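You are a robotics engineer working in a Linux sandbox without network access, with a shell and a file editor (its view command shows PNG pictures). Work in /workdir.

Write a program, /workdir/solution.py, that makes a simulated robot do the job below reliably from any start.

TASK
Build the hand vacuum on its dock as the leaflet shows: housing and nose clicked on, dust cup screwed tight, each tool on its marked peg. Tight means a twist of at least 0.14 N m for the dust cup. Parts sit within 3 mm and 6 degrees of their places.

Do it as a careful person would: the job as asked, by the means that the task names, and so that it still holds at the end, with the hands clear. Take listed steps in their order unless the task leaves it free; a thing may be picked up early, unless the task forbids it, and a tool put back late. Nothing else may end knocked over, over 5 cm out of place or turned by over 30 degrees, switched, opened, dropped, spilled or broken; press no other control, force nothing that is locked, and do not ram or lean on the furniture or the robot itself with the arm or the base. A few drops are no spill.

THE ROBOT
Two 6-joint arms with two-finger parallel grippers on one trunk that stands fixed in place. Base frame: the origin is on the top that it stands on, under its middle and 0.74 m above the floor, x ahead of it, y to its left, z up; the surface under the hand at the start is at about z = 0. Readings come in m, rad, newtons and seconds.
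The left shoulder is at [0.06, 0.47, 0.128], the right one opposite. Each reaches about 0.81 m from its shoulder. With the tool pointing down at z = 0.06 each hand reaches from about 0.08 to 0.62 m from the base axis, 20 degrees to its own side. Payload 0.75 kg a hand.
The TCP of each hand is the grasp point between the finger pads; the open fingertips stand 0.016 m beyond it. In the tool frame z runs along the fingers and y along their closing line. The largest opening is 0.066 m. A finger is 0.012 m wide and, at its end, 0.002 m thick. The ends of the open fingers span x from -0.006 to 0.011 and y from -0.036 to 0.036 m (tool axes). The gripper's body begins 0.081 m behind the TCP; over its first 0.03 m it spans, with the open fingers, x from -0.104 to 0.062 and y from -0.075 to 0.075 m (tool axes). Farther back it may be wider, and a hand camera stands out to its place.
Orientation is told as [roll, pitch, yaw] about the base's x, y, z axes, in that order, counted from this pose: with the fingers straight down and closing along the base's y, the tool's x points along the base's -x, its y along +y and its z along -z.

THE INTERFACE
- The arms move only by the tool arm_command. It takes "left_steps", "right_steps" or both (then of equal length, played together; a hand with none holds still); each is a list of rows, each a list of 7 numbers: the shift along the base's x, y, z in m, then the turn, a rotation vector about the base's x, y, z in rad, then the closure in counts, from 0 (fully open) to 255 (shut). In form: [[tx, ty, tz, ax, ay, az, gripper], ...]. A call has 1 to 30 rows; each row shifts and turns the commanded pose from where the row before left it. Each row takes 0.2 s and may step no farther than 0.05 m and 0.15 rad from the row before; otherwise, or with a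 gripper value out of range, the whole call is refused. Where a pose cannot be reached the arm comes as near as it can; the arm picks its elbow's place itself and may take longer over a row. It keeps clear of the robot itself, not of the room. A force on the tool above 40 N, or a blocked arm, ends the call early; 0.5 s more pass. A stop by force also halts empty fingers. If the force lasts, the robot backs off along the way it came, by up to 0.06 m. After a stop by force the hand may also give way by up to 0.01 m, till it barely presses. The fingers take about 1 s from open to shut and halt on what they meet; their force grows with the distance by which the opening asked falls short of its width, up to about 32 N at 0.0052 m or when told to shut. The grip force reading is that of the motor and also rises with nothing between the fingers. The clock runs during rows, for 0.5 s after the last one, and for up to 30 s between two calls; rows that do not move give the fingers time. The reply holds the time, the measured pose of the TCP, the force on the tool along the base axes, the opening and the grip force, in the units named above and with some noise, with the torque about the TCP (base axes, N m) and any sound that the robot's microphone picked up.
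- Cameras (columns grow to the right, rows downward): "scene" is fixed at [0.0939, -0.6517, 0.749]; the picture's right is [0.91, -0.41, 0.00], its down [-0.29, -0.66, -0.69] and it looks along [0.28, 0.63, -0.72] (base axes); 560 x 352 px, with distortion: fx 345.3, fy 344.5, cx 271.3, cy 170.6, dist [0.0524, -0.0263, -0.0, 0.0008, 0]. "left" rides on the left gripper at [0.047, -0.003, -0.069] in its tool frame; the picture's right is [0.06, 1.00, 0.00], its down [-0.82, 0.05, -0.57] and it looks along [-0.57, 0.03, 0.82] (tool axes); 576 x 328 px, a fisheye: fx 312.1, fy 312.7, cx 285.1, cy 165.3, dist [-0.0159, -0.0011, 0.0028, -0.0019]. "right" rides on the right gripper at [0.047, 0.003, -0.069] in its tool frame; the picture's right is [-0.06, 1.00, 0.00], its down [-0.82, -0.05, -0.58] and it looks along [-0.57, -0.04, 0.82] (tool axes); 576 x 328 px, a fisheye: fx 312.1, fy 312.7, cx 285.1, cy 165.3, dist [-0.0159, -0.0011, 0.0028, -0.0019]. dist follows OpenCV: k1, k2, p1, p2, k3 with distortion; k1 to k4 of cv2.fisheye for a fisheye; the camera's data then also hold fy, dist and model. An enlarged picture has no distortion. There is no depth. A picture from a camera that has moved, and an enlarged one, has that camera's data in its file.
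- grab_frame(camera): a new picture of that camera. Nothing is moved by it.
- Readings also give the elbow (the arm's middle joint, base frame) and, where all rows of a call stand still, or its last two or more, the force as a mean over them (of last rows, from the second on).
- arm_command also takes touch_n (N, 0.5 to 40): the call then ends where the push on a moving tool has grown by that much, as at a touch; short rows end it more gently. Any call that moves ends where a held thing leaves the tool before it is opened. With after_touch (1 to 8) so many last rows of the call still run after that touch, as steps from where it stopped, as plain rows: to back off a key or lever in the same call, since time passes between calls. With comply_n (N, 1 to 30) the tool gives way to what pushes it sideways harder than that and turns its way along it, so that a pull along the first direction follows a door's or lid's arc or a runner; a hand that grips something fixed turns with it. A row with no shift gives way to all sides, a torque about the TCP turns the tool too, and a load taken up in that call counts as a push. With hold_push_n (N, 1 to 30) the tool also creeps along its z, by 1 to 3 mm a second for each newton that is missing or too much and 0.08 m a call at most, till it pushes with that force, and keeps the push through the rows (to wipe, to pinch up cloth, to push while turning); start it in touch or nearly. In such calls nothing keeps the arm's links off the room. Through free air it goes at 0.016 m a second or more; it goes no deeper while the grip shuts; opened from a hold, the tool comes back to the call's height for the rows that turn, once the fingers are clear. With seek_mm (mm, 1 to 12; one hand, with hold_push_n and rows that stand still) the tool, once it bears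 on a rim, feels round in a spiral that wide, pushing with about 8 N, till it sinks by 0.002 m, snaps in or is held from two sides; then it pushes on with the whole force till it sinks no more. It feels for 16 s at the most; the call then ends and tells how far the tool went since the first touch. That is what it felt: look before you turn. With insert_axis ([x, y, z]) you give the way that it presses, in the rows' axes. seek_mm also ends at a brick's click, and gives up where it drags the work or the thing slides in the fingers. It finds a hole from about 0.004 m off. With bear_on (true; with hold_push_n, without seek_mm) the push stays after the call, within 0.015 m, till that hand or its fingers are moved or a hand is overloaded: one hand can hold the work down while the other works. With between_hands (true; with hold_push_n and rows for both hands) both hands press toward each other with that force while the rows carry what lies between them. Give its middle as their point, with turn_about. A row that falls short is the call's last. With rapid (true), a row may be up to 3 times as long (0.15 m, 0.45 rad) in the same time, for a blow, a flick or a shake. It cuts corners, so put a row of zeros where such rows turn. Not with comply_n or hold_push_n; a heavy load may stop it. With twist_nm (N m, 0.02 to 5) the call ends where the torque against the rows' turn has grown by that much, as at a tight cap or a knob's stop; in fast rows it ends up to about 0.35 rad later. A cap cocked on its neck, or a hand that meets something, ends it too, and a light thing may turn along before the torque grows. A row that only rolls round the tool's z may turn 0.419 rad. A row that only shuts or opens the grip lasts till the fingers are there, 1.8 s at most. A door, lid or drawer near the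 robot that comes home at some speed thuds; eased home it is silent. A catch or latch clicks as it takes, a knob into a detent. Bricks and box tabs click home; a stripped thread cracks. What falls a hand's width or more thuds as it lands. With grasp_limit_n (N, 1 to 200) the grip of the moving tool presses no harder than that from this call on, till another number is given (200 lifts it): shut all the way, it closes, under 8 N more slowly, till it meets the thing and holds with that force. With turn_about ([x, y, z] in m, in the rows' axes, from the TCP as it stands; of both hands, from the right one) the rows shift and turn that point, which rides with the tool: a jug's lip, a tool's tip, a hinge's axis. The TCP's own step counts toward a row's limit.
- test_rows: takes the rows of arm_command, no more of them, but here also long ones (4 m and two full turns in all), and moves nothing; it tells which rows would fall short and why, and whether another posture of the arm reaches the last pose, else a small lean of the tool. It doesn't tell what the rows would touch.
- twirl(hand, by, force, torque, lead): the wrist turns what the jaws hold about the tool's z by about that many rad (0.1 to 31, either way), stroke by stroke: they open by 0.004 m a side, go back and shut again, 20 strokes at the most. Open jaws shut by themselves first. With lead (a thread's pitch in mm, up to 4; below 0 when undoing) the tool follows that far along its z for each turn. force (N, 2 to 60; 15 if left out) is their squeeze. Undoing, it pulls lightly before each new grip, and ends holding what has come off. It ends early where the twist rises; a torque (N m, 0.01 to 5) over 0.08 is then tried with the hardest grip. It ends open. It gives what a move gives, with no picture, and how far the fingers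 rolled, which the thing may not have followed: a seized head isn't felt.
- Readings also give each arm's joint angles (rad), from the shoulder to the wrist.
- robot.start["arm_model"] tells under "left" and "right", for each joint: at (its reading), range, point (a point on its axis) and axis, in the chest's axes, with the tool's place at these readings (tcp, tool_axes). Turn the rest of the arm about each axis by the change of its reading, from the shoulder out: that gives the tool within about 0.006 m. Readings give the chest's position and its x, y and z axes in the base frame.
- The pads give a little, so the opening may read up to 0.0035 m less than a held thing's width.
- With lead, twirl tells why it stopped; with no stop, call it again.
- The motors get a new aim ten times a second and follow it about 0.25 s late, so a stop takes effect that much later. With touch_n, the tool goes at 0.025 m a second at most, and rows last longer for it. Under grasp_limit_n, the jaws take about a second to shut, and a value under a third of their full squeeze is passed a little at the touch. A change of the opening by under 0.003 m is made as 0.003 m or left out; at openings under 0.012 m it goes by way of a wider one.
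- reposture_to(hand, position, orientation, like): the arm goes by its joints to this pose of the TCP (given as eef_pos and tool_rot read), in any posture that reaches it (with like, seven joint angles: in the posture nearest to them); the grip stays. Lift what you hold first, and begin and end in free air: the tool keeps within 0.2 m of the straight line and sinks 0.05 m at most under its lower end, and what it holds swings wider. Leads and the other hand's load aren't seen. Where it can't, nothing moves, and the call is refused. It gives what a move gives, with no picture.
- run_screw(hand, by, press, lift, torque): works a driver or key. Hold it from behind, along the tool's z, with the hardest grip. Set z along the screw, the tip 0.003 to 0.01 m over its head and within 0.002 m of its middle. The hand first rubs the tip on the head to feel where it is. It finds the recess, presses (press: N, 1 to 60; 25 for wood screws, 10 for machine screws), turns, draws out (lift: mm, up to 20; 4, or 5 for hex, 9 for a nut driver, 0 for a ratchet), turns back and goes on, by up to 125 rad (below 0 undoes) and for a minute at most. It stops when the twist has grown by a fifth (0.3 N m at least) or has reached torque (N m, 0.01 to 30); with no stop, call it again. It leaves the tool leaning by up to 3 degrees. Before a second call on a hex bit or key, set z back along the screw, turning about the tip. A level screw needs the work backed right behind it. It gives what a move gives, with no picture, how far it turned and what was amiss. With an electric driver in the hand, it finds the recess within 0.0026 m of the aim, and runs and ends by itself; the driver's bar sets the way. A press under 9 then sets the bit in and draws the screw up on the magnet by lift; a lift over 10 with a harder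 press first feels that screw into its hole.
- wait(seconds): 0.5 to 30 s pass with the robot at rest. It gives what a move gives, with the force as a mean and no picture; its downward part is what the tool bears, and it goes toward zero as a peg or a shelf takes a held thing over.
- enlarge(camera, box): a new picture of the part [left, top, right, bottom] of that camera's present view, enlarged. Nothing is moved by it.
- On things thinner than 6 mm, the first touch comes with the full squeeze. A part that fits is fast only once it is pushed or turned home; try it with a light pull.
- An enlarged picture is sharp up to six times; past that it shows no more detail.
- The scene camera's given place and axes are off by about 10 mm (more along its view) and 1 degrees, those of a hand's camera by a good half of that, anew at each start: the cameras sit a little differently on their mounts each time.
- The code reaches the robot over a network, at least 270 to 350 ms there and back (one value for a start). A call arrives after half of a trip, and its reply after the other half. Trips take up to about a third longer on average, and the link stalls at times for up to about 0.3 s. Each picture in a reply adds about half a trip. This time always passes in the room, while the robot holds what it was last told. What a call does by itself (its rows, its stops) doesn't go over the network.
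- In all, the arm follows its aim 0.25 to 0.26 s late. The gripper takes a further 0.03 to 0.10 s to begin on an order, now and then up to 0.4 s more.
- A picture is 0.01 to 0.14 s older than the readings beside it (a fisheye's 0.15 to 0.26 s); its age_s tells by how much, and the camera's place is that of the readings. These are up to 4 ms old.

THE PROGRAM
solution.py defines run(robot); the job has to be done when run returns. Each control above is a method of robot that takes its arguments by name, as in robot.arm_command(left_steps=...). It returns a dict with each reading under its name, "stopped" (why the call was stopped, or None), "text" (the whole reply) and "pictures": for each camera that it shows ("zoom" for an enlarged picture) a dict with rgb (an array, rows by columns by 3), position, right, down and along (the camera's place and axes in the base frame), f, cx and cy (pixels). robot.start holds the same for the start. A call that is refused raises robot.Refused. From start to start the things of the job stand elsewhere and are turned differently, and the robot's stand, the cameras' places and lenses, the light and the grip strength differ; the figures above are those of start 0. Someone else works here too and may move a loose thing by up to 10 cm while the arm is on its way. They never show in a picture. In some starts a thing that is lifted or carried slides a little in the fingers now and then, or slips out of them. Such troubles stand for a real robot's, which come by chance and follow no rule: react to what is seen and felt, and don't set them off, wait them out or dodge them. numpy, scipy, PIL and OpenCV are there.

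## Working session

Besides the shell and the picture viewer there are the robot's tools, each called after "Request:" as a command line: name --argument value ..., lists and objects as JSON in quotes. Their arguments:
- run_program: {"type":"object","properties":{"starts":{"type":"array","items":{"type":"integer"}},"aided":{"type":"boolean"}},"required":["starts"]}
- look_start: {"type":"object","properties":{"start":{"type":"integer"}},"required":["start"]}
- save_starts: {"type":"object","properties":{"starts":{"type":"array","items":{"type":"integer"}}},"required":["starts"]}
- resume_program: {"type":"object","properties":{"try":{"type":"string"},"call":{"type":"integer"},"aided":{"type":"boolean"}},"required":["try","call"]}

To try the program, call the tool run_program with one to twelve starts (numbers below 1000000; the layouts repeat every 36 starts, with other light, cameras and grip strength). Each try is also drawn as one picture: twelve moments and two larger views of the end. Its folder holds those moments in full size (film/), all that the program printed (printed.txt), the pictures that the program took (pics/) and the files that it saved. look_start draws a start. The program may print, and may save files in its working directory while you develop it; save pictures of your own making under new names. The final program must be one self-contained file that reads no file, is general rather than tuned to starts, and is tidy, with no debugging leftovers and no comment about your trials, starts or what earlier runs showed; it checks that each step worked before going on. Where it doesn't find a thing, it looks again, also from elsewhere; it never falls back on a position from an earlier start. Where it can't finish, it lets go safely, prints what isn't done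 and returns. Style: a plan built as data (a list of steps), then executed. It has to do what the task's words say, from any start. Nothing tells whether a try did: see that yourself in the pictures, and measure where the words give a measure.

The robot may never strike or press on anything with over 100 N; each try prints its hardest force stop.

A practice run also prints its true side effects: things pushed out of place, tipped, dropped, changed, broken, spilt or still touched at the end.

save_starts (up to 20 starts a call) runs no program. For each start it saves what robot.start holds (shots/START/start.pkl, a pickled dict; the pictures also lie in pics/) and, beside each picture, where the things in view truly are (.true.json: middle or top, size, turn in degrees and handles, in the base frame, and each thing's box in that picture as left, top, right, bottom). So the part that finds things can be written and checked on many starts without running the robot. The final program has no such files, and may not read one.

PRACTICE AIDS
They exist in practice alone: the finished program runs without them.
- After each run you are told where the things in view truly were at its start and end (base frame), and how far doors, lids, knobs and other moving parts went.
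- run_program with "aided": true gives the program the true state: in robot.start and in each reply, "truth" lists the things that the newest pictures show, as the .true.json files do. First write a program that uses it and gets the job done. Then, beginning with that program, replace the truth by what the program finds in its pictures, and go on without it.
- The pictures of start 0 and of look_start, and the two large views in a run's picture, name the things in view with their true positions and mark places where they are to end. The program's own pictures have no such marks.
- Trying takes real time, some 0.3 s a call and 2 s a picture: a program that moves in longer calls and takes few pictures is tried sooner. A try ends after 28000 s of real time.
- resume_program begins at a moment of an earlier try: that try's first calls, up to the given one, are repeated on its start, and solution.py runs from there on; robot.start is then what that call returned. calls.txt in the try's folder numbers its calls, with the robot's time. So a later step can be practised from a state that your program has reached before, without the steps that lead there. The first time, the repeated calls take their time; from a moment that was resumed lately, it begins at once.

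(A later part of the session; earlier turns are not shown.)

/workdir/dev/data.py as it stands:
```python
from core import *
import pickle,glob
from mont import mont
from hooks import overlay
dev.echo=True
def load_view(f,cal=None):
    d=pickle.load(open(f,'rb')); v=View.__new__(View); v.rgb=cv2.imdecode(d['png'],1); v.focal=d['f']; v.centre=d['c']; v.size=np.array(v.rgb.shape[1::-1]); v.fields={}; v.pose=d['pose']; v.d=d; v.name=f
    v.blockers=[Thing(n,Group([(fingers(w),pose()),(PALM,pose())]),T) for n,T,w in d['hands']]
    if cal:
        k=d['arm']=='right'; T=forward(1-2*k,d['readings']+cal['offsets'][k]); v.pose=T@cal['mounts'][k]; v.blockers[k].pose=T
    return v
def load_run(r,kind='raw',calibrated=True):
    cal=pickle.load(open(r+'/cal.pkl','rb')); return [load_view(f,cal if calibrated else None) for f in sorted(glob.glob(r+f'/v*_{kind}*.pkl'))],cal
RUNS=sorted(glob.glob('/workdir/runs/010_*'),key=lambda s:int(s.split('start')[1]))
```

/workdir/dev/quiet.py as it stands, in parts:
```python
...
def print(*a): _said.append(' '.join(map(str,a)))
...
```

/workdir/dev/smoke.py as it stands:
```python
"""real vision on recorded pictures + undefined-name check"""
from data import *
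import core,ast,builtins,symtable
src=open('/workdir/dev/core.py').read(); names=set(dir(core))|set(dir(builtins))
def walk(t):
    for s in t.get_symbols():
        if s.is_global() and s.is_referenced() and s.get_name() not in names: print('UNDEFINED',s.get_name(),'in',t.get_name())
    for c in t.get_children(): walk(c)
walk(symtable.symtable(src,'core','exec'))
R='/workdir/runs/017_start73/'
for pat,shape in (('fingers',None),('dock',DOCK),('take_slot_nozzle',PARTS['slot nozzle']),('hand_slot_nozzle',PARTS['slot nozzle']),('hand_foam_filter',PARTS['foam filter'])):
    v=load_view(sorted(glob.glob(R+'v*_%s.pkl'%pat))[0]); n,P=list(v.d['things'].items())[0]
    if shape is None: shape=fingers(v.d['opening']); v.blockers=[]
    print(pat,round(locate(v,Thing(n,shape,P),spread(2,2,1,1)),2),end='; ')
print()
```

```bash
cd /workdir && cat src/k_job.py; cat dev/exp_a.py dev/quiet.py
```

```text
# ---------------------------------------------------------------- the job

@dataclass(eq=False)
class Step:
    """A method of the job, and what it works on. Lengths are in millimetres."""
    action: str
    part: str = ''
    base: str = ''
    place: tuple = (0, 0, 0)  # of the part's foot, in the frame of the base
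    depth: float = 0  # how far over its place the part first meets the assembly
    rest: float = 0  # how far over its place it may come to rest before it is clicked or screwed home
    drop: float = 0  # how far over its place the fingers must let it go

    @property
    def entry(self):
        """How far the hand lowers the part after that has met the assembly, in metres."""
        return (self.depth - self.drop) * MM

    @property
    def rise(self):
        return self.entry + HEADROOM

    def __str__(self):
        return ACTIONS[self.action].format(**vars(self))


ACTIONS = {'survey': 'find the dock and the parts', 'secure': 'keep the parts from rolling off the board',
           'put': 'put the {part} on the {base}', 'click': 'click the {part} home',
           'screw': 'screw the {part} tight', 'review': 'look over the work'}
PLAN = [
    Step('survey'),
    Step('secure'),
    Step('put', 'battery handle', 'dock', SOCKET_AT / MM, depth=18),
    Step('put', 'fan motor', 'battery handle', (0, 0, 58), depth=12),
    Step('put', 'motor housing', 'battery handle', (0, 0, 58), depth=38, rest=2),
    Step('click', 'motor housing'),
    Step('put', 'foam filter', 'motor housing', (0, 0, 48), depth=34, drop=12),
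    Step('put', 'pleated filter', 'motor housing', (0, 0, 70), depth=12),
    Step('put', 'mesh shroud', 'motor housing', (0, 0, 59.5), depth=47),
    Step('put', 'dust cup', 'motor housing', (0, 0, 48), depth=63, rest=11),
    Step('screw', 'dust cup'),
    Step('put', 'nose cone', 'dust cup', (0, 0, 75), depth=12, rest=2),
    Step('click', 'nose cone'),
    Step('put', 'slot nozzle', 'dock', PEGS_AT[0] / MM, depth=18),
    Step('put', 'dusting brush', 'dock', PEGS_AT[1] / MM, depth=18),
    Step('put', 'wide nozzle', 'dock', PEGS_AT[2] / MM, depth=18),
    Step('review'),
]
PUTTING = {step.part: step for step in PLAN if step.action == 'put'}
TOWER = list(PUTTING)[:8]  # the parts of the vacuum itself, from the bottom up
MOST_SETBACKS = 16
ROLL = 20 * MM  # how far a lying part may roll by itself
HEADROOM, HOVER = 22 * MM, 11 * MM  # heights over the assembly at which a part arrives and is lined up


class Job:
    """Carries out the plan. A step that fails raises Trouble, and is begun again after a look round."""

    def __init__(self, robot):
        self.cell = Cell(robot)
        self.eyes = Eyes(self.cell)
        self.hands = Hands(self.cell, self.eyes)
        self.things, self.done = self.cell.things, set()

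    @property
    def left(self):
        return [step for step in PLAN if step not in self.done]

    @property
    def built(self):
        return [name for name, step in PUTTING.items() if step in self.done]

    @property
    def loose(self):
        return [name for name in PUTTING if name not in self.built]

    def is_fast(self, name):
        return any(step.part == name and step.action != 'put' for step in self.done)

    def carry_out(self):
        shaken = False
        while self.left and self.cell.setbacks < MOST_SETBACKS:
            try:
                if shaken:
                    self.recover()
                step, shaken = self.left[0], False
                log('=====', step); dev.checkpoint(self, step)  #DEV
                getattr(self, step.action)(step)
                self.done.add(step)
                print('Done:', step)
            except (Trouble, ValueError, LookupError) as trouble:
                print('Setback:', trouble)
                log('##### TROUBLE', trouble); dev.trouble()  #DEV
                self.cell.setbacks, shaken = self.cell.setbacks + 1, True
            if self.cell.heard.rfind('pop') > self.cell.heard.rfind('snap'):
                print('A click has come undone.')
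                self.done, self.cell.heard = {step for step in self.done if step.action != 'click'}, ''

    def recover(self):
        for arm in self.cell.arms:
            self.hands.free(arm)
        if self.done:
            self.check_assembly()

    def clear_hands(self):
        for move, arm in itertools.product((self.hands.free, self.cell.park), self.cell.arms):
            with suppress(Trouble):
                move(arm)

    # ------------------------------------------------------------ the assembly as it is seen

    def seat(self, step):
        base = level(self.things['dock'].pose) if step.base == 'dock' else self.seat(PUTTING[step.base])
        return base @ pose(np.array(step.place) * MM)

    def release(self, step):
        """Where the part is when the fingers let it go."""
        return shifted(self.seat(step), UP * step.drop * MM)

    def measure(self, step, own, side):
        """How far two pictures show the part from its seat. The assembly is taken to be where it is seen."""
        part, dock, seat = self.things[step.part], self.things['dock'], self.seat(step)
        names = TOWER[:TOWER.index(step.part)] if step.base != 'dock' else []
        members = [(PARTS[name], invert(seat) @ self.seat(PUTTING[name])) for name in names]
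        base = Thing(step.base, Group(members or [(DOCK, invert(seat) @ dock.pose)]), seat)
        self.eyes.compare(own, side, part, base, self.eyes.others(step.part, *names or ['dock']))
        entry = 0.5 * step.depth * MM * UP
        move = np.r_[gap(base.pose, seat, entry)[:3], 0, 0, 0 if names else wrap(yaw(base.pose) - yaw(seat))]
        for name in {'dock', *self.built} & set(self.things) - {step.part}:
            self.things[name].pose = nudged(self.things[name].pose, move, seat[:3, 3])
        error = gap(part.pose, self.seat(step))[:3]
        log('   error', (error * 1e3).round(1), 'lean', round(lean(part.pose) / DEG, 1), 'yaw', round(wrap(yaw(part.pose) - yaw(self.seat(step)), np.pi) / DEG, 1))  #DEV
        return error

    def watch(self, arm, step, point, half):
        """Brings the other hand's camera to look at the joint from the side."""
        along, things = unit(arm.pose[:3, 1] * (1, 1, 0)), [self.things[step.part], self.things[step.base]]
        return self.eyes.sight(arm.other, point, half, NEAR, FLAT, things=things,
                               liking=lambda rays: 2 * abs(rays[:, 2] + 0.45) + 0.5 * abs(abs(rays @ along) - 0.7))

    def sits(self, step, own, side, unsure=2):
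        """Whether two pictures show the part in its place, where it may be so many mm higher or lower than thought."""
        part, rest = self.things[step.part], 0 if self.is_fast(step.part) else step.rest
        locate(own, part, spread(1.5, unsure, 1.5, 1.5), self.eyes.others())
        error, seat = self.measure(step, own, side), self.seat(step)
        twist = 0 if part.shape.round else abs(wrap(yaw(part.pose) - yaw(seat), np.pi))
        if norm(error[:2]) > 4 * MM or not -4 < error[2] / MM < rest + 4 or max(lean(part.pose), twist) > 4.5 * DEG:
            return False
        part.pose = shifted(seat, UP * np.clip(error[2], 0, rest * MM))
        return True

    def stands(self, step):
        """Whether a part is in its place, after two looks if need be. Raises Unseen if it is not even near."""
        seen, shape = None, PARTS[step.part]
        slope = -0.6 if shape.round else -0.9  # of the line of sight
        for again in (0, 1):
            part = self.things[step.part] = Thing(step.part, shape, self.seat(step))
            point = carry(part.pose, shape.middle / 2) + again * UP * step.depth / 3 * MM
            views = self.eyes.two_sights(point, 0.075, NEAR[1 + again:], np.r_[FLAT[1:], STEEP[4:]],
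                                         lambda rays: 2 * abs(rays[:, 2] - slope), [part])
            if again and (guess := perched(views, part, step.depth * MM)).share > 0.3:
                part.pose = guess.thing.pose
            with suppress(Unseen):
                if self.sits(step, *views):
                    return True
                seen = part
        del self.things[step.part]
        if not seen:
            raise Unseen(f'the {step.part} is not on the {step.base}')
        self.things[step.part] = seen
        return False

    def check_assembly(self):
        """Finds the dock again, and looks from the top down which parts are in their places."""
        self.eyes.find_dock(self.built)
        covered = False
        for name, step in reversed(PUTTING.items()):
            part, seat = self.things.get(name), self.seat(step)
            if part and norm((part.centre - seat[:3, 3])[:2]) > 25 * MM:
                continue
            if covered and name in TOWER:
                self.things.setdefault(name, Thing(name, PARTS[name], seat))
                self.done.add(step)
                continue
            self.done.discard(step)
            with suppress(Unseen):
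                if self.stands(step) or self.is_fast(name):
                    self.done.add(step)
                covered = name in TOWER
            if step not in self.done: log('##### NOT IN PLACE', name, covered)  #DEV

    # ------------------------------------------------------------ the actions

    def survey(self, step):
        sure = self.eyes.survey()
        for name in PARTS:
            if name not in sure:
                with suppress(Trouble):
                    self.eyes.find(name, self.loose)

    def review(self, step):
        self.check_assembly()
        if self.left != [step]:
            raise Trouble('the work has come apart')

    def secure(self, step):
        """Moves parts that might roll off the board to its free spots, the nearest to its edge first."""
        leeways = {name: leeway(self.things[name], self.things['board']) for name in self.loose if name in self.things}
        log('leeways', {k: round(v * 1e3) for k, v in leeways.items() if v < 1})  #DEV
        for name in sorted(leeways, key=leeways.get):
            if leeways[name] < ROLL and self.cell.setbacks < 2:
                self.fetch(PUTTING[name], direct=False)

    def fetch(self, step, direct=True):
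        """Takes a part. Returns the arm if its grip suits the part's place, else sets the part down for a new one."""
        part = self.eyes.find(step.part, self.loose)
        try:
            move = plan_move(self.cell, part, self.release(step), step.rise, direct)
        except NoWay:
            return self.hands.shove(part)
        log('plan', round(move.cost, 2), move.arm.name, 'tilt', round(np.arccos(-move.grip.pose[2, 2]) / DEG), 'direct' if move.place is None else move.place[:3, 3])  #DEV
        self.done, self.cell.heard = {other for other in self.done if other.part != step.part}, ''
        self.hands.take(move.arm, part, move.grip)
        return move.arm if move.place is None else self.hands.set_down(move.arm, [move.place], [0])

    def put(self, step):
        for _ in range(5):
            if arm := self.fetch(step):
                places = spun(self.release(step), PARTS[step.part])
                return self.put_on(arm, step, self.hands.carry_over(arm, places, step.rise))
        raise Trouble(f'no grip on the {step.part} suits its place')

    def put_on(self, arm, step, place):
        """Lines the held part up by sight, lowers it into its place and lets it go."""
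        part = arm.load
        point, half = self.seat(step)[:3, 3] + UP * (0.7 * step.depth + 8) * MM, (45 + 0.6 * step.depth) * MM
        tool, entry = place @ arm.grasp, step.entry
        claimed = inverse(arm.side, np.array([tool, backed(tool, RUN_UP), shifted(tool, UP * entry)]))
        arm.claimed = claimed[reachable(claimed)]
        arm.slide(shifted(tool, (entry + HOVER) * UP), 0.05)
        side = self.watch(arm, step, point, half)
        for attempt in range(6):
            place = self.line_up(arm, step, place, entry, side, point, half)
            dither = about(2, 2.4 * attempt) @ (0.6 * MM * np.sqrt(attempt), 0, 0)
            short = self.hands.sink(arm, shifted(place, dither), entry, 0 if step.drop else 3 * MM)
            log('  short', round(short * 1e3, 1), self.cell.heard)  #DEV
            if short < (step.rest + 6 + step.drop / 2) * MM:
                break
            entry = min(short, entry)
            arm.slide(shifted(place, (entry + HOVER) * UP) @ arm.grasp, 0.04)
            side = arm.other.picture(point, half)
        else:
            raise Trouble(f'the {step.part} does not go into its place')
        self.hands.let_go(arm)
        part.pose = shifted(part.pose, -UP * (short + step.drop * MM - np.clip(short, 0, step.rest * MM)))
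        self.inspect(arm, step, 2 + step.rest / 4)

    def line_up(self, arm, step, place, entry, side, point, half):
        """Brings the held part over its seat, a stride above its entry. Returns the place as now seen."""
        for attempt in range(3):
            error = self.measure(step, self.eyes.look_in_hand(arm), side)
            arm.grasp = invert(arm.load.pose) @ arm.pose
            if lean(arm.load.pose) > 15 * DEG:
                raise Trouble(f'the {step.part} has swung round in the fingers')
            seats = spun(self.release(step), PARTS[step.part])
            place = min(seats, key=lambda T: abs(wrap(yaw(T) - yaw(place))))
            twist = abs(wrap(yaw(arm.load.pose) - yaw(place))) * (not arm.load.shape.round)
            low = gap(arm.load.pose, place)[2] < entry + HOVER / 2
            if attempt == 2 or norm(error[:2]) < 4 * MM and max(lean(arm.load.pose), twist) < 3.5 * DEG and not low:
                break
            arm.ease(shifted(place, (entry + HOVER) * UP) @ arm.grasp, invert(arm.grasp)[:3, 3], hold=2)
            side = arm.other.picture(point, half)
        if not self.hands.has_room(arm, place):
            raise Trouble(f'the {step.part} has slid too far in the fingers')
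        return place

    def inspect(self, arm, step, unsure):
        """Looks with both hands at a part that the one has just let go."""
        part = self.things[step.part]
        point = carry(part.pose, part.shape.middle / 2)
        if not self.sits(step, arm.picture(part.centre, 0.07), arm.other.picture(point, 0.075), unsure):
            raise Trouble(f'the {step.part} does not sit in its place')

    def click(self, step):
        """Presses with the fingertips on the assembly's topmost ledge, ever harder, till it snaps."""
        if 'snap' in self.cell.heard:
            return
        top = copy(self.things[[name for name in self.built if name in LEDGES][-1]])
        kinds = pressing_grips(top.name)
        arm, grip = easiest_grip(self.cell, self.cell.arms, top, kinds, 0.3 * kinds.tilts)
        self.hands.reach_for(arm, top, grip)
        self.hands.shut(arm, top)
        goal = arm.pose
        for push in (8, 13, 18, 22, 26, 30, 33):
            arm.slide(shifted(goal, UP * (arm.pose[2, 3] - goal[2, 3])), hold=2, push=push)
            log('    press', push, 'off', (gap(arm.pose, goal) * np.repeat([1e3, 1 / DEG], 3)).round(1), arm.wrench.round(2), self.cell.heard)  #DEV
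            if 'snap' in self.cell.heard or arm.pose[2, 3] < goal[2, 3] - 10 * MM:
                break
        arm.relax()
        self.hands.let_go(arm)
        if 'snap' not in self.cell.heard:
            raise Trouble(f'the {step.part} does not click')
        self.things[step.part].pose = self.seat(PUTTING[step.part])

    def screw(self, step):
        """Turns the part clockwise, stroke by stroke, while the other hand holds its base."""
        putting = PUTTING[step.part]
        part, base = copy(self.things[step.part]), copy(self.things[putting.base])
        arm, kinds = self.cell.nearer_arm(part.centre), grips(base.name)
        flat = np.where((kinds.tilts > 55 * DEG) & (kinds.tilts < 95 * DEG), 1 - np.sin(kinds.tilts), np.inf)
        holder, hold = easiest_grip(self.cell, [arm.other], base, kinds, flat)
        self.hands.reach_for(holder, base, hold)
        self.hands.shut(holder, base)
        grip, angle = plan_stroke(self.cell, arm, part)
        self.hands.reach_for(arm, part, grip)
        tight = self.hands.tighten(arm, part, angle)
        self.hands.let_go(arm)
        self.hands.let_go(holder)
        if not tight:
            raise Trouble(f'the {step.part} does not get tight')
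        self.things[step.part].pose = self.seat(putting)
        self.inspect(arm, putting, 2)
        if gap(self.things[step.part].pose, self.seat(putting))[2] > 3 * MM:
            raise Trouble(f'the {step.part} has jammed short of its place')
        self.things[step.part].pose = self.seat(putting)


def run(robot):
    job = Job(robot)
    dev.resume(job, globals())  #DEV
    try:
        job.carry_out()
    finally:
        dev.ending()  #DEV
        job.clear_hands()
        for step in job.left:
            print('Not done:', step)

dev.most = 5
exec(open('/workdir/dev/quiet.py').read())
import builtins
_said=[]
def print(*a): _said.append(' '.join(map(str,a)))
_run=run
def run(robot):
    try: _run(robot)
    except SystemError: pass
    except Exception as e: _said.append("CRASH %r"%e)
    left=[s[10:] for s in _said if s.startswith('Not done')]
    builtins.print('LEFT',len(left),left[:1],[s[9:70] if s.startswith('Set') else s for s in _said if not s.startswith(('Done','Not done'))])
```

```bash
cd /workdir && cat src/c_vision.py; cat dev/hooks.py; cat dev/build.py
```

```text
# ---------------------------------------------------------------- pictures

WELL_MET, MET = 0.36, 0.24  # share of a thing's edges that a picture shows: beyond doubt, and enough


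class View:
    """An enlarged picture of a hand camera, with the pose that it was taken from."""

    def __init__(self, picture, arm):
        self.rgb, self.focal = picture['rgb'], picture['f']
        self.centre = np.array([picture['cx'], picture['cy']])
        self.size = np.array(self.rgb.shape[1::-1])
        self.arm, self.readings, self.pose = arm, arm.readings, arm.pose @ arm.mount
        self.blockers = [hand.outline() for hand in arm.cell.arms]
        self.fields = {}

    def recalibrate(self):
        """Takes over what has been learnt about the arm since the picture was taken."""
        tool = forward(self.arm.side, self.readings + self.arm.offsets)
        self.pose, self.blockers[self.arm.cell.arms.index(self.arm)].pose = tool @ self.arm.mount, tool

    @property
    def eye(self):
        return self.pose[:3, 3]

    @property
    def lens(self):
        return np.c_[np.diag([self.focal] * 3)[:, :2], np.r_[self.centre, 1]] @ self.pose[:3, :3].T

    def project(self, points):
        v = local(self.pose, points)
        return self.centre + self.focal * v[..., :2] / np.maximum(v[..., 2:], MM)

    def on_level(self, pixels, z):
        rays = np.c_[(pixels - self.centre) / self.focal, np.ones(len(pixels))] @ self.pose[:3, :3].T
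        return self.eye + rays * (z - self.eye[2]) / np.minimum(rays[:, 2:], -1e-3)

    def shows(self, points, others=()):
        pixels = self.project(points)
        seen = ((pixels > 3) & (pixels < self.size - 4)).all(1)
        seen[seen] = ~hidden(points[seen], self.eye, (*self.blockers, *others))
        return seen

    @cached_property
    def raw(self):
        """Edge directions as doubled-angle vectors, as long as the edges are strong."""
        image = cv2.GaussianBlur(np.log(self.rgb.astype(np.float32) + 25), (0, 0), 1.0)
        gx, gy = (cv2.Sobel(image, -1, *order, scale=1 / 8) for order in ((1, 0), (0, 1)))
        total = np.ones((1, 3), np.float32)
        return cv2.GaussianBlur(np.dstack([cv2.transform(gx * gx - gy * gy, total),
                                           cv2.transform(2 * gx * gy, total)]), (0, 0), 0.7)

    @cached_property
    def grain(self):
        return float(2.5 * np.sqrt(np.median(norm(self.raw[::4, ::4]))) + 0.004)

    def field(self, blur):
        """The edge directions, all of about one length, and blurred."""
        raw = self.raw
        field = raw / (np.hypot(raw[..., 0], raw[..., 1]) + self.grain ** 2)[..., None]
        return cv2.GaussianBlur(field, (0, 0), blur) * (1 + blur / 3) if blur else field

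    def lines(self, blur, masked=False):
        """The field, packed. If masked, without the hands and with their mask for a third layer."""
        if (blur, masked) not in self.fields:
            field = self.field(blur)
            if masked:
                field = np.dstack([field, np.ones_like(self.unhidden)]) * self.unhidden[..., None]
            self.fields[blur, masked] = packed(field)
        return self.fields[blur, masked]

    def open_ground(self, things):
        """A mask of the pixels that show neither a hand nor one of the things."""
        columns, rows = self.size // 6
        pixels = (grid(range(rows), range(columns))[:, ::-1] + 0.5) * self.size / (columns, rows)
        seen = self.shows(self.on_level(np.clip(pixels, 4, self.size - 5), -6 * MM), things)
        mask = cv2.erode(seen.reshape(rows, columns).astype(np.float32), np.ones((3, 3)))
        return cv2.resize(mask, tuple(self.size))

    @cached_property
    def unhidden(self):
        return self.open_ground(())

    @cached_property
    def tones(self):
        """What each pixel says for (1) or against (-1) each paint, at half size and packed."""
        image = cv2.GaussianBlur(np.log(self.rgb.astype(np.float32) + 8), (0, 0), 1.0)[::2, ::2]
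        board = grid(np.arange(0.2, 0.48, 0.015), np.arange(-0.36, 0.37, 0.015), [BOARD_TOP])
        board, mask = self.project(board[self.shows(board)]) / 2, self.unhidden[::2, ::2]
        grey = sample(image, board) if len(board) > 25 else image[mask > 0.5] - 0.18
        red, green, blue = np.moveaxis(image - np.median(grey, 0), -1, 0)
        edges = self.field(0)[::2, ::2]
        rough = cv2.GaussianBlur(norm(edges), (0, 0), 2) - norm(cv2.GaussianBlur(edges, (0, 0), 2))
        rough *= np.clip(self.eye[2] / self.focal / (0.35 * MM), 1, 2.3)
        traits = (red + green + blue) / 3, red - green, green - blue, rough
        tones = np.array([np.min([np.clip(np.minimum(trait - low, high - trait) / soft, -1, 1)
                                  for trait, (low, high), soft in zip(traits, ranges, SOFTNESS)], 0)
                          for ranges in PAINTS.values()]) * mask
        tones[0] = np.minimum(tones[0], 0.15)
        return packed(tones)

    def trace(self, thing, others=(), spacing=5):
        """The thing's visible edges: points, pixels, normals in the picture, and weights."""
        pixel = norm(thing.centre - self.eye) / self.focal
        points, tangents = thing.shape.edges(local(thing.pose, self.eye), spacing * pixel)
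        points, tangents = carry(thing.pose, points), tangents @ thing.pose[:3, :3].T
        seen = self.shows(points, [other for other in others if other.name != thing.name])
        points, tangents = points[seen], tangents[seen]
        pixels = self.project(points)
        runs = (self.project(points + 0.1 * pixel * tangents) - pixels) * 10
        return points, pixels, unit(runs[:, ::-1] * (-1, 1)), np.minimum(norm(runs), 1)

    def match(self, pixels, normals, reach):
        """Offset and strength of the best edge across each pixel."""
        offsets = np.arange(-reach - 1, reach + 1.01, 0.5)
        raw = sample(self.raw, pixels[:, None] + offsets[:, None] * normals[:, None])
        across = np.sqrt(np.maximum((raw * doubled(normals)[:, None]).sum(2), 0))
        across = cv2.GaussianBlur(across, (5, 1), 1.0)
        aligned = np.minimum(across / (np.sqrt(norm(raw)) + 1e-9), 1) ** 6
        before, here, after = across[:, :-2], across[:, 1:-1], across[:, 2:]
        strength = ((here > before) & (here >= after)) * aligned[:, 1:-1] / (
            1 + (self.grain / (here + 1e-9)) ** 2)
        best = np.arange(len(pixels)), np.argmax(
            strength * np.exp(-0.5 * (offsets[1:-1] / (0.6 * reach)) ** 2), 1)
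        bend = np.minimum(before[best] - 2 * here[best] + after[best], -1e-9)
        fine = np.clip(0.25 * (before[best] - after[best]) / bend, -0.25, 0.25)
        return offsets[1:-1][best[1]] + fine, strength[best]

    def gradient(self, points, normals):
        """How far each point's pixel goes along its normal for a shift of the point."""
        v = local(self.pose, points)
        return (self.focal / v[:, 2:] * np.c_[normals, -(normals * v[:, :2]).sum(1) / v[:, 2]]
                @ self.pose[:3, :3].T)


def hidden(points, eye, things):
    behind, rays = np.zeros(len(points), bool), unit(points - eye)
    for thing in things:
        offset = thing.centre - eye
        test = ~behind & (norm(offset - rays * (rays @ offset)[:, None]) < thing.shape.radius)
        if test.any():
            behind[test] = thing.shape.hides(local(thing.pose, points[test]), local(thing.pose, eye))
    return behind


def packed(image):
    return np.clip(60 * image + 128.5, 0, 255).astype(np.uint8)


def unpacked(image, x=None, y=None):
    """The values of a packed image, or those at some pixels. They are 0 outside it."""
    if x is not None:
        image = cv2.remap(image, x, y, cv2.INTER_LINEAR, borderValue=(128, 128, 128))
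    return (image - np.float32(128)) / 60


def sample(image, pixels):
    flat = pixels.reshape(-1, pixels.shape[-2], 2).astype(np.float32)
    return cv2.remap(image, flat, None, cv2.INTER_LINEAR).reshape(*pixels.shape[:-1], -1)


def doubled(normals):
    x, y = normals[..., 0], normals[..., 1]
    return np.stack([x * x - y * y, 2 * x * y], -1).astype(np.float32)


def spread(across, up, tilt, spin):
    """How unsure a pose is, in millimetres and degrees."""
    return np.array([across * MM, across * MM, up * MM, tilt * DEG, tilt * DEG, spin * DEG]) + 1e-7


def agreement(view, thing, steps, others):
    """How well the picture's edges meet the thing's after each of these small steps."""
    points, _, normals, weights = view.trace(thing, others, spacing=10)
    if len(points) < 8:
        return np.zeros(len(steps))
    centre, lens = thing.centre, view.lens
    width = view.focal / norm(centre - view.eye) * steps[:, :2].std(0).max()
    blur = next((b for b in (8, 4, 2, 1) if b <= width / 3), 0)
    maps = np.dstack([lens @ turn(steps[:, 3:]), (centre - view.eye + steps[:, :3]) @ lens.T])
    arms = np.c_[points - centre, np.ones(len(points))].T.astype(np.float32)
    x, y, z = (maps[:, k].astype(np.float32) @ arms for k in range(3))
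    found, wanted = unpacked(view.lines(blur), x / z, y / z), doubled(normals)
    agree = np.maximum(found[..., 0] * wanted[:, 0] + found[..., 1] * wanted[:, 1], 0)
    return (agree * np.sqrt(agree)) @ weights.astype(np.float32)


def search(views, thing, unsure, others=()):
    """Moves the thing to where its edges meet the pictures' best, by sampling ever closer."""
    root = np.diag(unsure)
    for turn_number in range(4):
        steps = RANDOM.standard_normal((1200, 6)) @ root.T
        steps[0] = 0
        scores = sum(agreement(view, thing, steps, others) for view in views)
        if not scores.any():
            return
        best = steps[np.argsort(-scores)[:25]]
        thing.pose = nudged(thing.pose, best[:3 if turn_number else 1].mean(0), thing.centre)
        root = np.linalg.cholesky(0.5 * np.cov(best.T) + 0.12 * root @ root.T)


def fit(views, things, unsure, others=(), reaches=(6, 4, 3, 2, 1.5), priors=None):
    """Moves the things, and all views but the first, till the edges meet.

    Returns how well each thing's edges are met (0 to 1) in each view.
    """
    sigma = np.concatenate(list(unsure) + [spread(0, 0, 0, 0)]
                           + [spread(1.5, 1.5, 0.3, 0.3)] * (len(views) - 1))
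    priors = [*(priors or [thing.pose for thing in things]), *(view.pose for view in views)]
    scores = np.zeros((len(things), len(views)))
    for reach in reaches:
        pivots = [thing.centre for thing in things] + [view.eye for view in views]
        blocks = {}
        for (k, thing), (i, view) in itertools.product(enumerate(things), enumerate(views)):
            points, pixels, normals, weights = view.trace(thing, [*things, *others])
            if len(points) >= 8:
                slope, rows = view.gradient(points, normals), np.zeros((len(points), len(sigma)))
                for index, way in ((k, 1), (len(things) + i, -1)):
                    rows[:, 6 * index:6 * index + 6] = way * np.c_[
                        slope, np.cross(points - pivots[index], slope)]
                blocks[k, i] = (rows, *view.match(pixels, normals, reach), weights)
        if not blocks:
            break
        rows, offsets, strengths, weights = map(np.concatenate, zip(*blocks.values()))
        pull = np.concatenate([gap(prior, item.pose, local(item.pose, pivot)) for prior, item, pivot
                               in zip(priors, [*things, *views], pivots)])
        step = np.zeros(len(sigma))
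        for _ in range(3):
            trust = 0.5 * weights * strengths / (1 + ((offsets - rows @ step) / (0.4 * reach)) ** 2)
            step = np.linalg.solve(rows.T @ (trust[:, None] * rows) + np.diag(sigma ** -2),
                                   rows.T @ (trust * offsets) + pull / sigma ** 2)
        for item, own, pivot in zip([*things, *views], step.reshape(-1, 6), pivots):
            item.pose = nudged(item.pose, own, pivot)
        for key, (rows, offsets, strengths, weights) in blocks.items():
            met = strengths * np.exp(-0.5 * ((offsets - rows @ step) / 0.9) ** 2)
            scores[key] = met @ weights / (weights.sum() + 5)
    return scores


def locate(view, thing, unsure, others=(), scales=(1, 1, 2, 2, 3.5, 3.5)):
    """Finds a thing near where it is thought to be; returns how well its edges are met.

    As long as they are met badly, it searches again, wider by the given scales.
    """
    prior, best = thing.pose, 0
    if thing.name == 'slot nozzle' and lean(prior) < 0.3 and unit(view.eye - carry(prior, 85 * MM * UP))[2] < 0.5:
        unsure = unsure * (1, 1, 1, 1, 1, 0.05)  # its spin shows only from above
    for attempt, scale in enumerate(scales):
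        trial = thing.at(prior)
        search([view], trial, scale * unsure, others)
        score = fit([view], [trial], [scale * unsure], others, priors=[prior])[0, 0]
        if score > best + 0.015 * scale:
            thing.pose, best = trial.pose, score
        if attempt and best > WELL_MET:
            break
    return best
"""development hooks (stripped from the final program)"""
import os; os.environ['OPENBLAS_NUM_THREADS']='1'
import pickle,time,cv2,numpy as np,traceback,sys
np.set_printoptions(precision=4,suppress=True,linewidth=200)
PLAIN={'stops so far','t','text','stopped','pictures','chest position','chest axes','truth'}
class Dev:
    n=0; t=0; k=0; truth=None; file=None; echo=False; cell=None; cp=None; stop_at=None; strokes=14; cps=0; troubles=0; most=99
    def grip(s,stroke): return 20
    def call(s,cell,control,arguments,reply):
        s.n+=1; s.t=reply.get('t',s.t); s.cell=cell
        if reply.get('truth'): s.truth={t['name']:t for t in reply['truth']}
        extra={k:v for k,v in reply.items() if k not in PLAIN and not k.startswith(('left_','right_')) and 'joints allow' not in k and 'it has an f' not in k}
        if reply.get('stopped') or extra: log('  !!',control,reply.get('stopped'),str(extra)[:400])
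        s.reply=reply
    def told(s,name):
        if s.truth and name in s.truth: log('      truth',s.truth[name])
    def trouble(s):
        log('   at',[(f.name,f.lineno) for f in traceback.extract_tb(sys.exc_info()[2])]); s.troubles+=1
        if s.troubles>s.most: raise SystemError('too many troubles')
    def ending(s):
        import resource; log('peak MB',resource.getrusage(resource.RUSAGE_SELF).ru_maxrss//1024)
        if sys.exc_info()[0]: log(traceback.format_exc())
    def check(s,things):
        import json,glob
        T={}
        for f in glob.glob('/workdir/shots/%d/pics/*.true.json'%(s.start()%36)):
            d=json.load(open(f)); d=d if isinstance(d,list) else d.get('things',d); T.update({t['name']:t for t in d})
        o=[]
        for n,t in T.items():
            if n.split()[0] in ('hand','charging'): continue
            if n not in things: o.append(n+' MISSING'); continue
            c=things[n].shape.corners@things[n].pose[:3,:3].T+things[n].pose[:3,3]; e=np.linalg.norm((c.min(0)+c.max(0))/2-t['centre'])*1e3; a=np.degrees(np.arccos(np.clip(things[n].pose[2,2],-1,1)))-(t.get('tilt') or 0)
            if e>16 or (abs(a)>12 and 'foam' not in n): o.append('%s off %.0f mm %.0f deg'%(n,e,a))
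        log('survey check',o)
    def checkpoint(s,job,step):
        tag=(step.action+' '+step.part).strip().replace(' ','_')
        if os.path.exists('cp_%s.pkl'%tag): s.cps+=1; tag+='_%d'%s.cps
        arms=[{k:(v.name if k=='load' and v else tuple(v) if k=='grip' and v else v) for k,v in a.__dict__.items() if k!='cell'} for a in job.cell.arms]
        pickle.dump(dict(call=s.n,done=[(d.action,d.part) for d in job.done],things={k:t.pose for k,t in job.things.items() if isinstance(k,str)},arms=arms,heard=job.cell.heard,setbacks=job.cell.setbacks),open('cp_%s.pkl'%tag,'wb')); log('checkpoint',tag,'call',s.n)
        if s.stop_at==(step.action,step.part): raise KeyboardInterrupt('planned stop') if 0 else SystemError('planned stop')
    def restore(s,job,f,g):
        d=pickle.load(open(f,'rb')); shapes=dict(g['PARTS'],dock=g['DOCK'],board=g['BOARD'],leaflet=g['LEAFLET']); job.things.clear(); s.n=d['call']
        job.done={p for p in g['PLAN'] if (p.action,p.part) in d.get('done',[])}; job.cell.heard=d.get('heard',''); job.cell.setbacks=d.get('setbacks',0)
        job.things.update({k:g['Thing'](k,shapes[k],p) for k,p in d['things'].items()})
        for a,v in zip(job.cell.arms,d['arms']): a.__dict__.update(v); a.load=job.things.get(a.load); a.grip=a.grip and g['Grip'](*a.grip)
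    def resume(s,job,g):
        if s.cp: s.restore(job,s.cp,g)
    def start(s): return int(os.getcwd().split('start')[-1].split('_')[0])
dev=Dev()
def log(*a):
    if dev.echo: print(*a); return
    if dev.file is None: dev.file=open('log.txt','w')
    print('%4d %5.0f %4.0f'%(dev.n,dev.t,time.process_time()),*a,file=dev.file,flush=True)
def overlay(view,things,others=()):
    im=(255*(view.rgb[...,::-1]/255.)**0.7).astype(np.uint8).copy()
    for t in things:
        for u in view.trace(t,[*things,*others],spacing=8)[1]: cv2.circle(im,tuple(np.round(u*8).astype(int)),8,(0,0,255),-1,16,3)
    return im
def keep(tag,view,things=(),others=(),**more):
    if dev.echo: return
    dev.k+=1; name='v%03d_%s'%(dev.k,tag.replace(' ','_'))
    cell=view.arm.cell
    d=dict(png=cv2.imencode('.jpg',view.rgb,[1,98,cv2.IMWRITE_JPEG_SAMPLING_FACTOR,cv2.IMWRITE_JPEG_SAMPLING_FACTOR_444])[1],f=view.focal,c=view.centre,pose=view.pose,arm=view.arm.name,readings=view.readings,hands=[(b.name,b.pose,b.shape.members[0][0].members[0][1][1,3]*2) for b in view.blockers],
           things={t.name:t.pose for t in things},world={k:t.pose for k,t in cell.things.items()},truth=dev.truth,call=dev.n,**more)
    pickle.dump(d,open(name+'.pkl','wb')); cv2.imwrite(name+'.jpg',overlay(view,list(things),others),[1,80]); log('    kept',name)
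"""python3 dev/build.py [final | dev/exp_x.py]  -> solution.py (and dev/core.py for offline use)"""
import sys,glob,re
src=''.join(open(f).read() for f in sorted(glob.glob('/workdir/src/*.py')))
arg=sys.argv[1] if len(sys.argv)>1 else ''
devsrc="import os,sys; os.environ['OPENBLAS_NUM_THREADS']='1'; sys.path.insert(0,'/workdir/dev')\n"+src
open('/workdir/dev/core.py','w').write(devsrc)
if arg=='final': out=''.join(l for l in src.splitlines(True) if not l.rstrip().endswith('#DEV'))
elif arg=='core': sys.exit()
else: out=devsrc+(open(arg).read() if arg else '')
open('/workdir/solution.py','w').write(out); compile(out,'solution.py','exec'); print(len(out.splitlines()),'lines')
```

Request:
save_starts --starts '[180,181,182,183,184,185,186,187,188,189,190,191,192,193,194,195,196,197,198,199]'

```text
shots/180: start.pkl, pics/000_scene.true.json, pics/000_right.true.json, pics/000_left.true.json
shots/181: start.pkl, pics/000_scene.true.json, pics/000_right.true.json, pics/000_left.true.json
shots/182: start.pkl, pics/000_scene.true.json, pics/000_right.true.json, pics/000_left.true.json
shots/183: start.pkl, pics/000_scene.true.json, pics/000_right.true.json, pics/000_left.true.json
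shots/184: start.pkl, pics/000_scene.true.json, pics/000_right.true.json, pics/000_left.true.json
shots/185: start.pkl, pics/000_scene.true.json, pics/000_right.true.json, pics/000_left.true.json
shots/186: start.pkl, pics/000_scene.true.json, pics/000_right.true.json, pics/000_left.true.json
shots/187: start.pkl, pics/000_scene.true.json, pics/000_right.true.json, pics/000_left.true.json
shots/188: start.pkl, pics/000_scene.true.json, pics/000_right.true.json, pics/000_left.true.json
shots/189: start.pkl, pics/000_scene.true.json, pics/000_right.true.json, pics/000_left.true.json
shots/190: start.pkl, pics/000_scene.true.json, pics/000_right.true.json, pics/000_left.true.json
shots/191: start.pkl, pics/000_scene.true.json, pics/000_right.true.json, pics/000_left.true.json
shots/192: start.pkl, pics/000_scene.true.json, pics/000_right.true.json, pics/000_left.true.json
shots/193: start.pkl, pics/000_scene.true.json, pics/000_right.true.json, pics/000_left.true.json
shots/194: start.pkl, pics/000_scene.true.json, pics/000_right.true.json, pics/000_left.true.json
shots/195: start.pkl, pics/000_scene.true.json, pics/000_right.true.json, pics/000_left.true.json
shots/196: start.pkl, pics/000_scene.true.json, pics/000_right.true.json, pics/000_left.true.json
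shots/197: start.pkl, pics/000_scene.true.json, pics/000_right.true.json, pics/000_left.true.json
shots/198: start.pkl, pics/000_scene.true.json, pics/000_right.true.json, pics/000_left.true.json
shots/199: start.pkl, pics/000_scene.true.json, pics/000_right.true.json, pics/000_left.true.json
```

```bash
cd /workdir && ls runs/026_start168 runs/026_start168/pics | head -30; cat runs/026_start168/printed.txt; df -h /workdir | tail -1
```

```text
runs/026_start168:
calls.txt
film
film.png
pics
printed.txt
solution.py

runs/026_start168/pics:
000_left.json
000_left.png
000_right.json
000_right.png
000_scene.json
000_scene.png
007_zoom.json
007_zoom.png
011_zoom.json
011_zoom.png
015_zoom.json
015_zoom.png
017_zoom.json
017_zoom.png
020_zoom.json
020_zoom.png
022_zoom.json
022_zoom.png
025_zoom.json
025_zoom.png
027_zoom.json
Done: find the dock and the parts
Done: keep the parts from rolling off the board
Done: put the battery handle on the dock
Done: put the fan motor on the battery handle
Done: put the motor housing on the battery handle
Done: click the motor housing home
Setback: the foam filter or its place is not where it should be seen
Done: put the pleated filter on the motor housing
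Done: put the mesh shroud on the motor housing
Setback: the dust cup has slid too far in the fingers
Setback: the dust cup has slid too far in the fingers
Done: put the dust cup on the motor housing
Done: screw the dust cup tight
Done: put the nose cone on the dust cup
Done: click the nose cone home
Done: put the slot nozzle on the dock
Done: put the dusting brush on the dock
Setback: the wide nozzle is nowhere to be seen
Done: put the wide nozzle on the dock
Done: look over the work
/dev/vda        252G  8.4G   73G  11% /
```

```bash
cd /workdir && cat > tmp/bright.py <<'E'
import sys,cv2,numpy as np,glob
def st(d):
    o=[]
    for c in ('left','right'):
        im=cv2.imread(f'{d}/pics/000_{c}.png').astype(np.float32)
        g=np.log(im+25); r=g-cv2.GaussianBlur(g,(0,0),1.2)
        o.append('%s p50 %3.0f p90 %3.0f bgr %s grain %.4f'%(c[0],np.median(im),np.percentile(im,90),np.round(np.median(im.reshape(-1,3),0)).astype(int),np.median(abs(r))))
    return ' | '.join(o)
for d in sys.argv[1:]: print(d.split('/')[-1].ljust(14),st(d))
E
python3 tmp/bright.py runs/026_start* shots/18? shots/19?
```

```text
026_start161   l p50  92 p90 120 bgr [90 94 92] grain 0.0065 | r p50  86 p90 134 bgr [84 88 86] grain 0.0062
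026_start162   l p50  86 p90 127 bgr [83 88 87] grain 0.0105 | r p50  94 p90 146 bgr [91 97 94] grain 0.0128
026_start163   l p50  88 p90 132 bgr [85 90 89] grain 0.0087 | r p50  90 p90 148 bgr [86 93 93] grain 0.0090
026_start164   l p50  93 p90 132 bgr [90 96 93] grain 0.0152 | r p50  87 p90 142 bgr [84 90 89] grain 0.0107
026_start165   l p50  94 p90 147 bgr [102 100  89] grain 0.0096 | r p50  92 p90 147 bgr [95 96 88] grain 0.0065
026_start166   l p50  97 p90 145 bgr [ 95 102  96] grain 0.0134 | r p50 107 p90 163 bgr [109 112 102] grain 0.0085
026_start167   l p50  92 p90 126 bgr [87 95 94] grain 0.0128 | r p50 116 p90 175 bgr [109 123 124] grain 0.0077
026_start168   l p50  93 p90 149 bgr [91 96 93] grain 0.0096 | r p50  89 p90 142 bgr [85 91 90] grain 0.0120
026_start174   l p50 102 p90 162 bgr [101 104 101] grain 0.0126 | r p50  76 p90 123 bgr [73 78 77] grain 0.0130
026_start175   l p50  99 p90 146 bgr [ 95 102 102] grain 0.0060 | r p50  97 p90 147 bgr [ 91 100 101] grain 0.0099
026_start177   l p50  90 p90 152 bgr [87 92 92] grain 0.0119 | r p50  89 p90 140 bgr [88 91 89] grain 0.0068
026_start178   l p50 102 p90 134 bgr [104 105 100] grain 0.0100 | r p50  86 p90 138 bgr [89 89 82] grain 0.0141
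180            l p50  92 p90 131 bgr [ 84  95 100] grain 0.0057 | r p50  94 p90 153 bgr [ 87  99 101] grain 0.0081
181            l p50 113 p90 171 bgr [124 116 107] grain 0.0136 | r p50 101 p90 158 bgr [105 103  95] grain 0.0070
182            l p50  84 p90 118 bgr [83 87 83] grain 0.0155 | r p50  82 p90 120 bgr [77 85 87] grain 0.0142
183            l p50  85 p90 125 bgr [80 88 87] grain 0.0145 | r p50  91 p90 149 bgr [85 94 93] grain 0.0107
184            l p50  80 p90 124 bgr [73 84 86] grain 0.0074 | r p50  82 p90 136 bgr [78 87 85] grain 0.0069
185            l p50 113 p90 164 bgr [113 115 111] grain 0.0090 | r p50 120 p90 203 bgr [111 119 128] grain 0.0080
186            l p50  85 p90 136 bgr [80 87 89] grain 0.0174 | r p50  87 p90 141 bgr [82 90 91] grain 0.0060
187            l p50 106 p90 165 bgr [101 109 112] grain 0.0068 | r p50  88 p90 139 bgr [85 90 88] grain 0.0098
188            l p50  97 p90 149 bgr [ 93  99 100] grain 0.0053 | r p50 105 p90 148 bgr [107 111 101] grain 0.0162
189            l p50  98 p90 142 bgr [ 92 104 106] grain 0.0052 | r p50  94 p90 137 bgr [92 98 94] grain 0.0054
190            l p50  97 p90 142 bgr [95 98 98] grain 0.0059 | r p50  88 p90 132 bgr [88 90 87] grain 0.0061
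191            l p50  79 p90 127 bgr [71 82 92] grain 0.0066 | r p50 102 p90 152 bgr [100 106 103] grain 0.0062
192            l p50  93 p90 130 bgr [94 96 91] grain 0.0102 | r p50  99 p90 163 bgr [ 94 103 102] grain 0.0079
193            l p50 101 p90 141 bgr [ 95 103 104] grain 0.0089 | r p50  88 p90 145 bgr [85 91 90] grain 0.0081
194            l p50 103 p90 140 bgr [ 98 107 110] grain 0.0131 | r p50  77 p90 124 bgr [73 80 81] grain 0.0128
195            l p50  89 p90 122 bgr [89 91 88] grain 0.0074 | r p50  97 p90 152 bgr [ 95 100  95] grain 0.0126
196            l p50  83 p90 124 bgr [77 89 93] grain 0.0076 | r p50  85 p90 133 bgr [79 89 89] grain 0.0076
197            l p50 101 p90 134 bgr [ 97 104 103] grain 0.0072 | r p50  93 p90 151 bgr [91 96 93] grain 0.0073
198            l p50  91 p90 134 bgr [90 93 91] grain 0.0085 | r p50  97 p90 157 bgr [ 98 100  95] grain 0.0089
199            l p50  96 p90 158 bgr [ 93 100  97] grain 0.0158 | r p50  93 p90 142 bgr [89 97 96] grain 0.0067
```

```bash
cd /workdir && sed -i 's/^dev.most = 5/dev.most = 9/' dev/exp_a.py && python3 dev/build.py dev/exp_a.py && (cd dev && timeout 300 python3 smoke.py 2>&1 | tail -5)
```

```text
2424 lines
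UNDEFINED y1 in top
UNDEFINED box in top
UNDEFINED place in top
UNDEFINED step in top
fingers 0.71; dock 0.54; take_slot_nozzle 0.61; hand_slot_nozzle 0.56; hand_foam_filter 0.31; 
```

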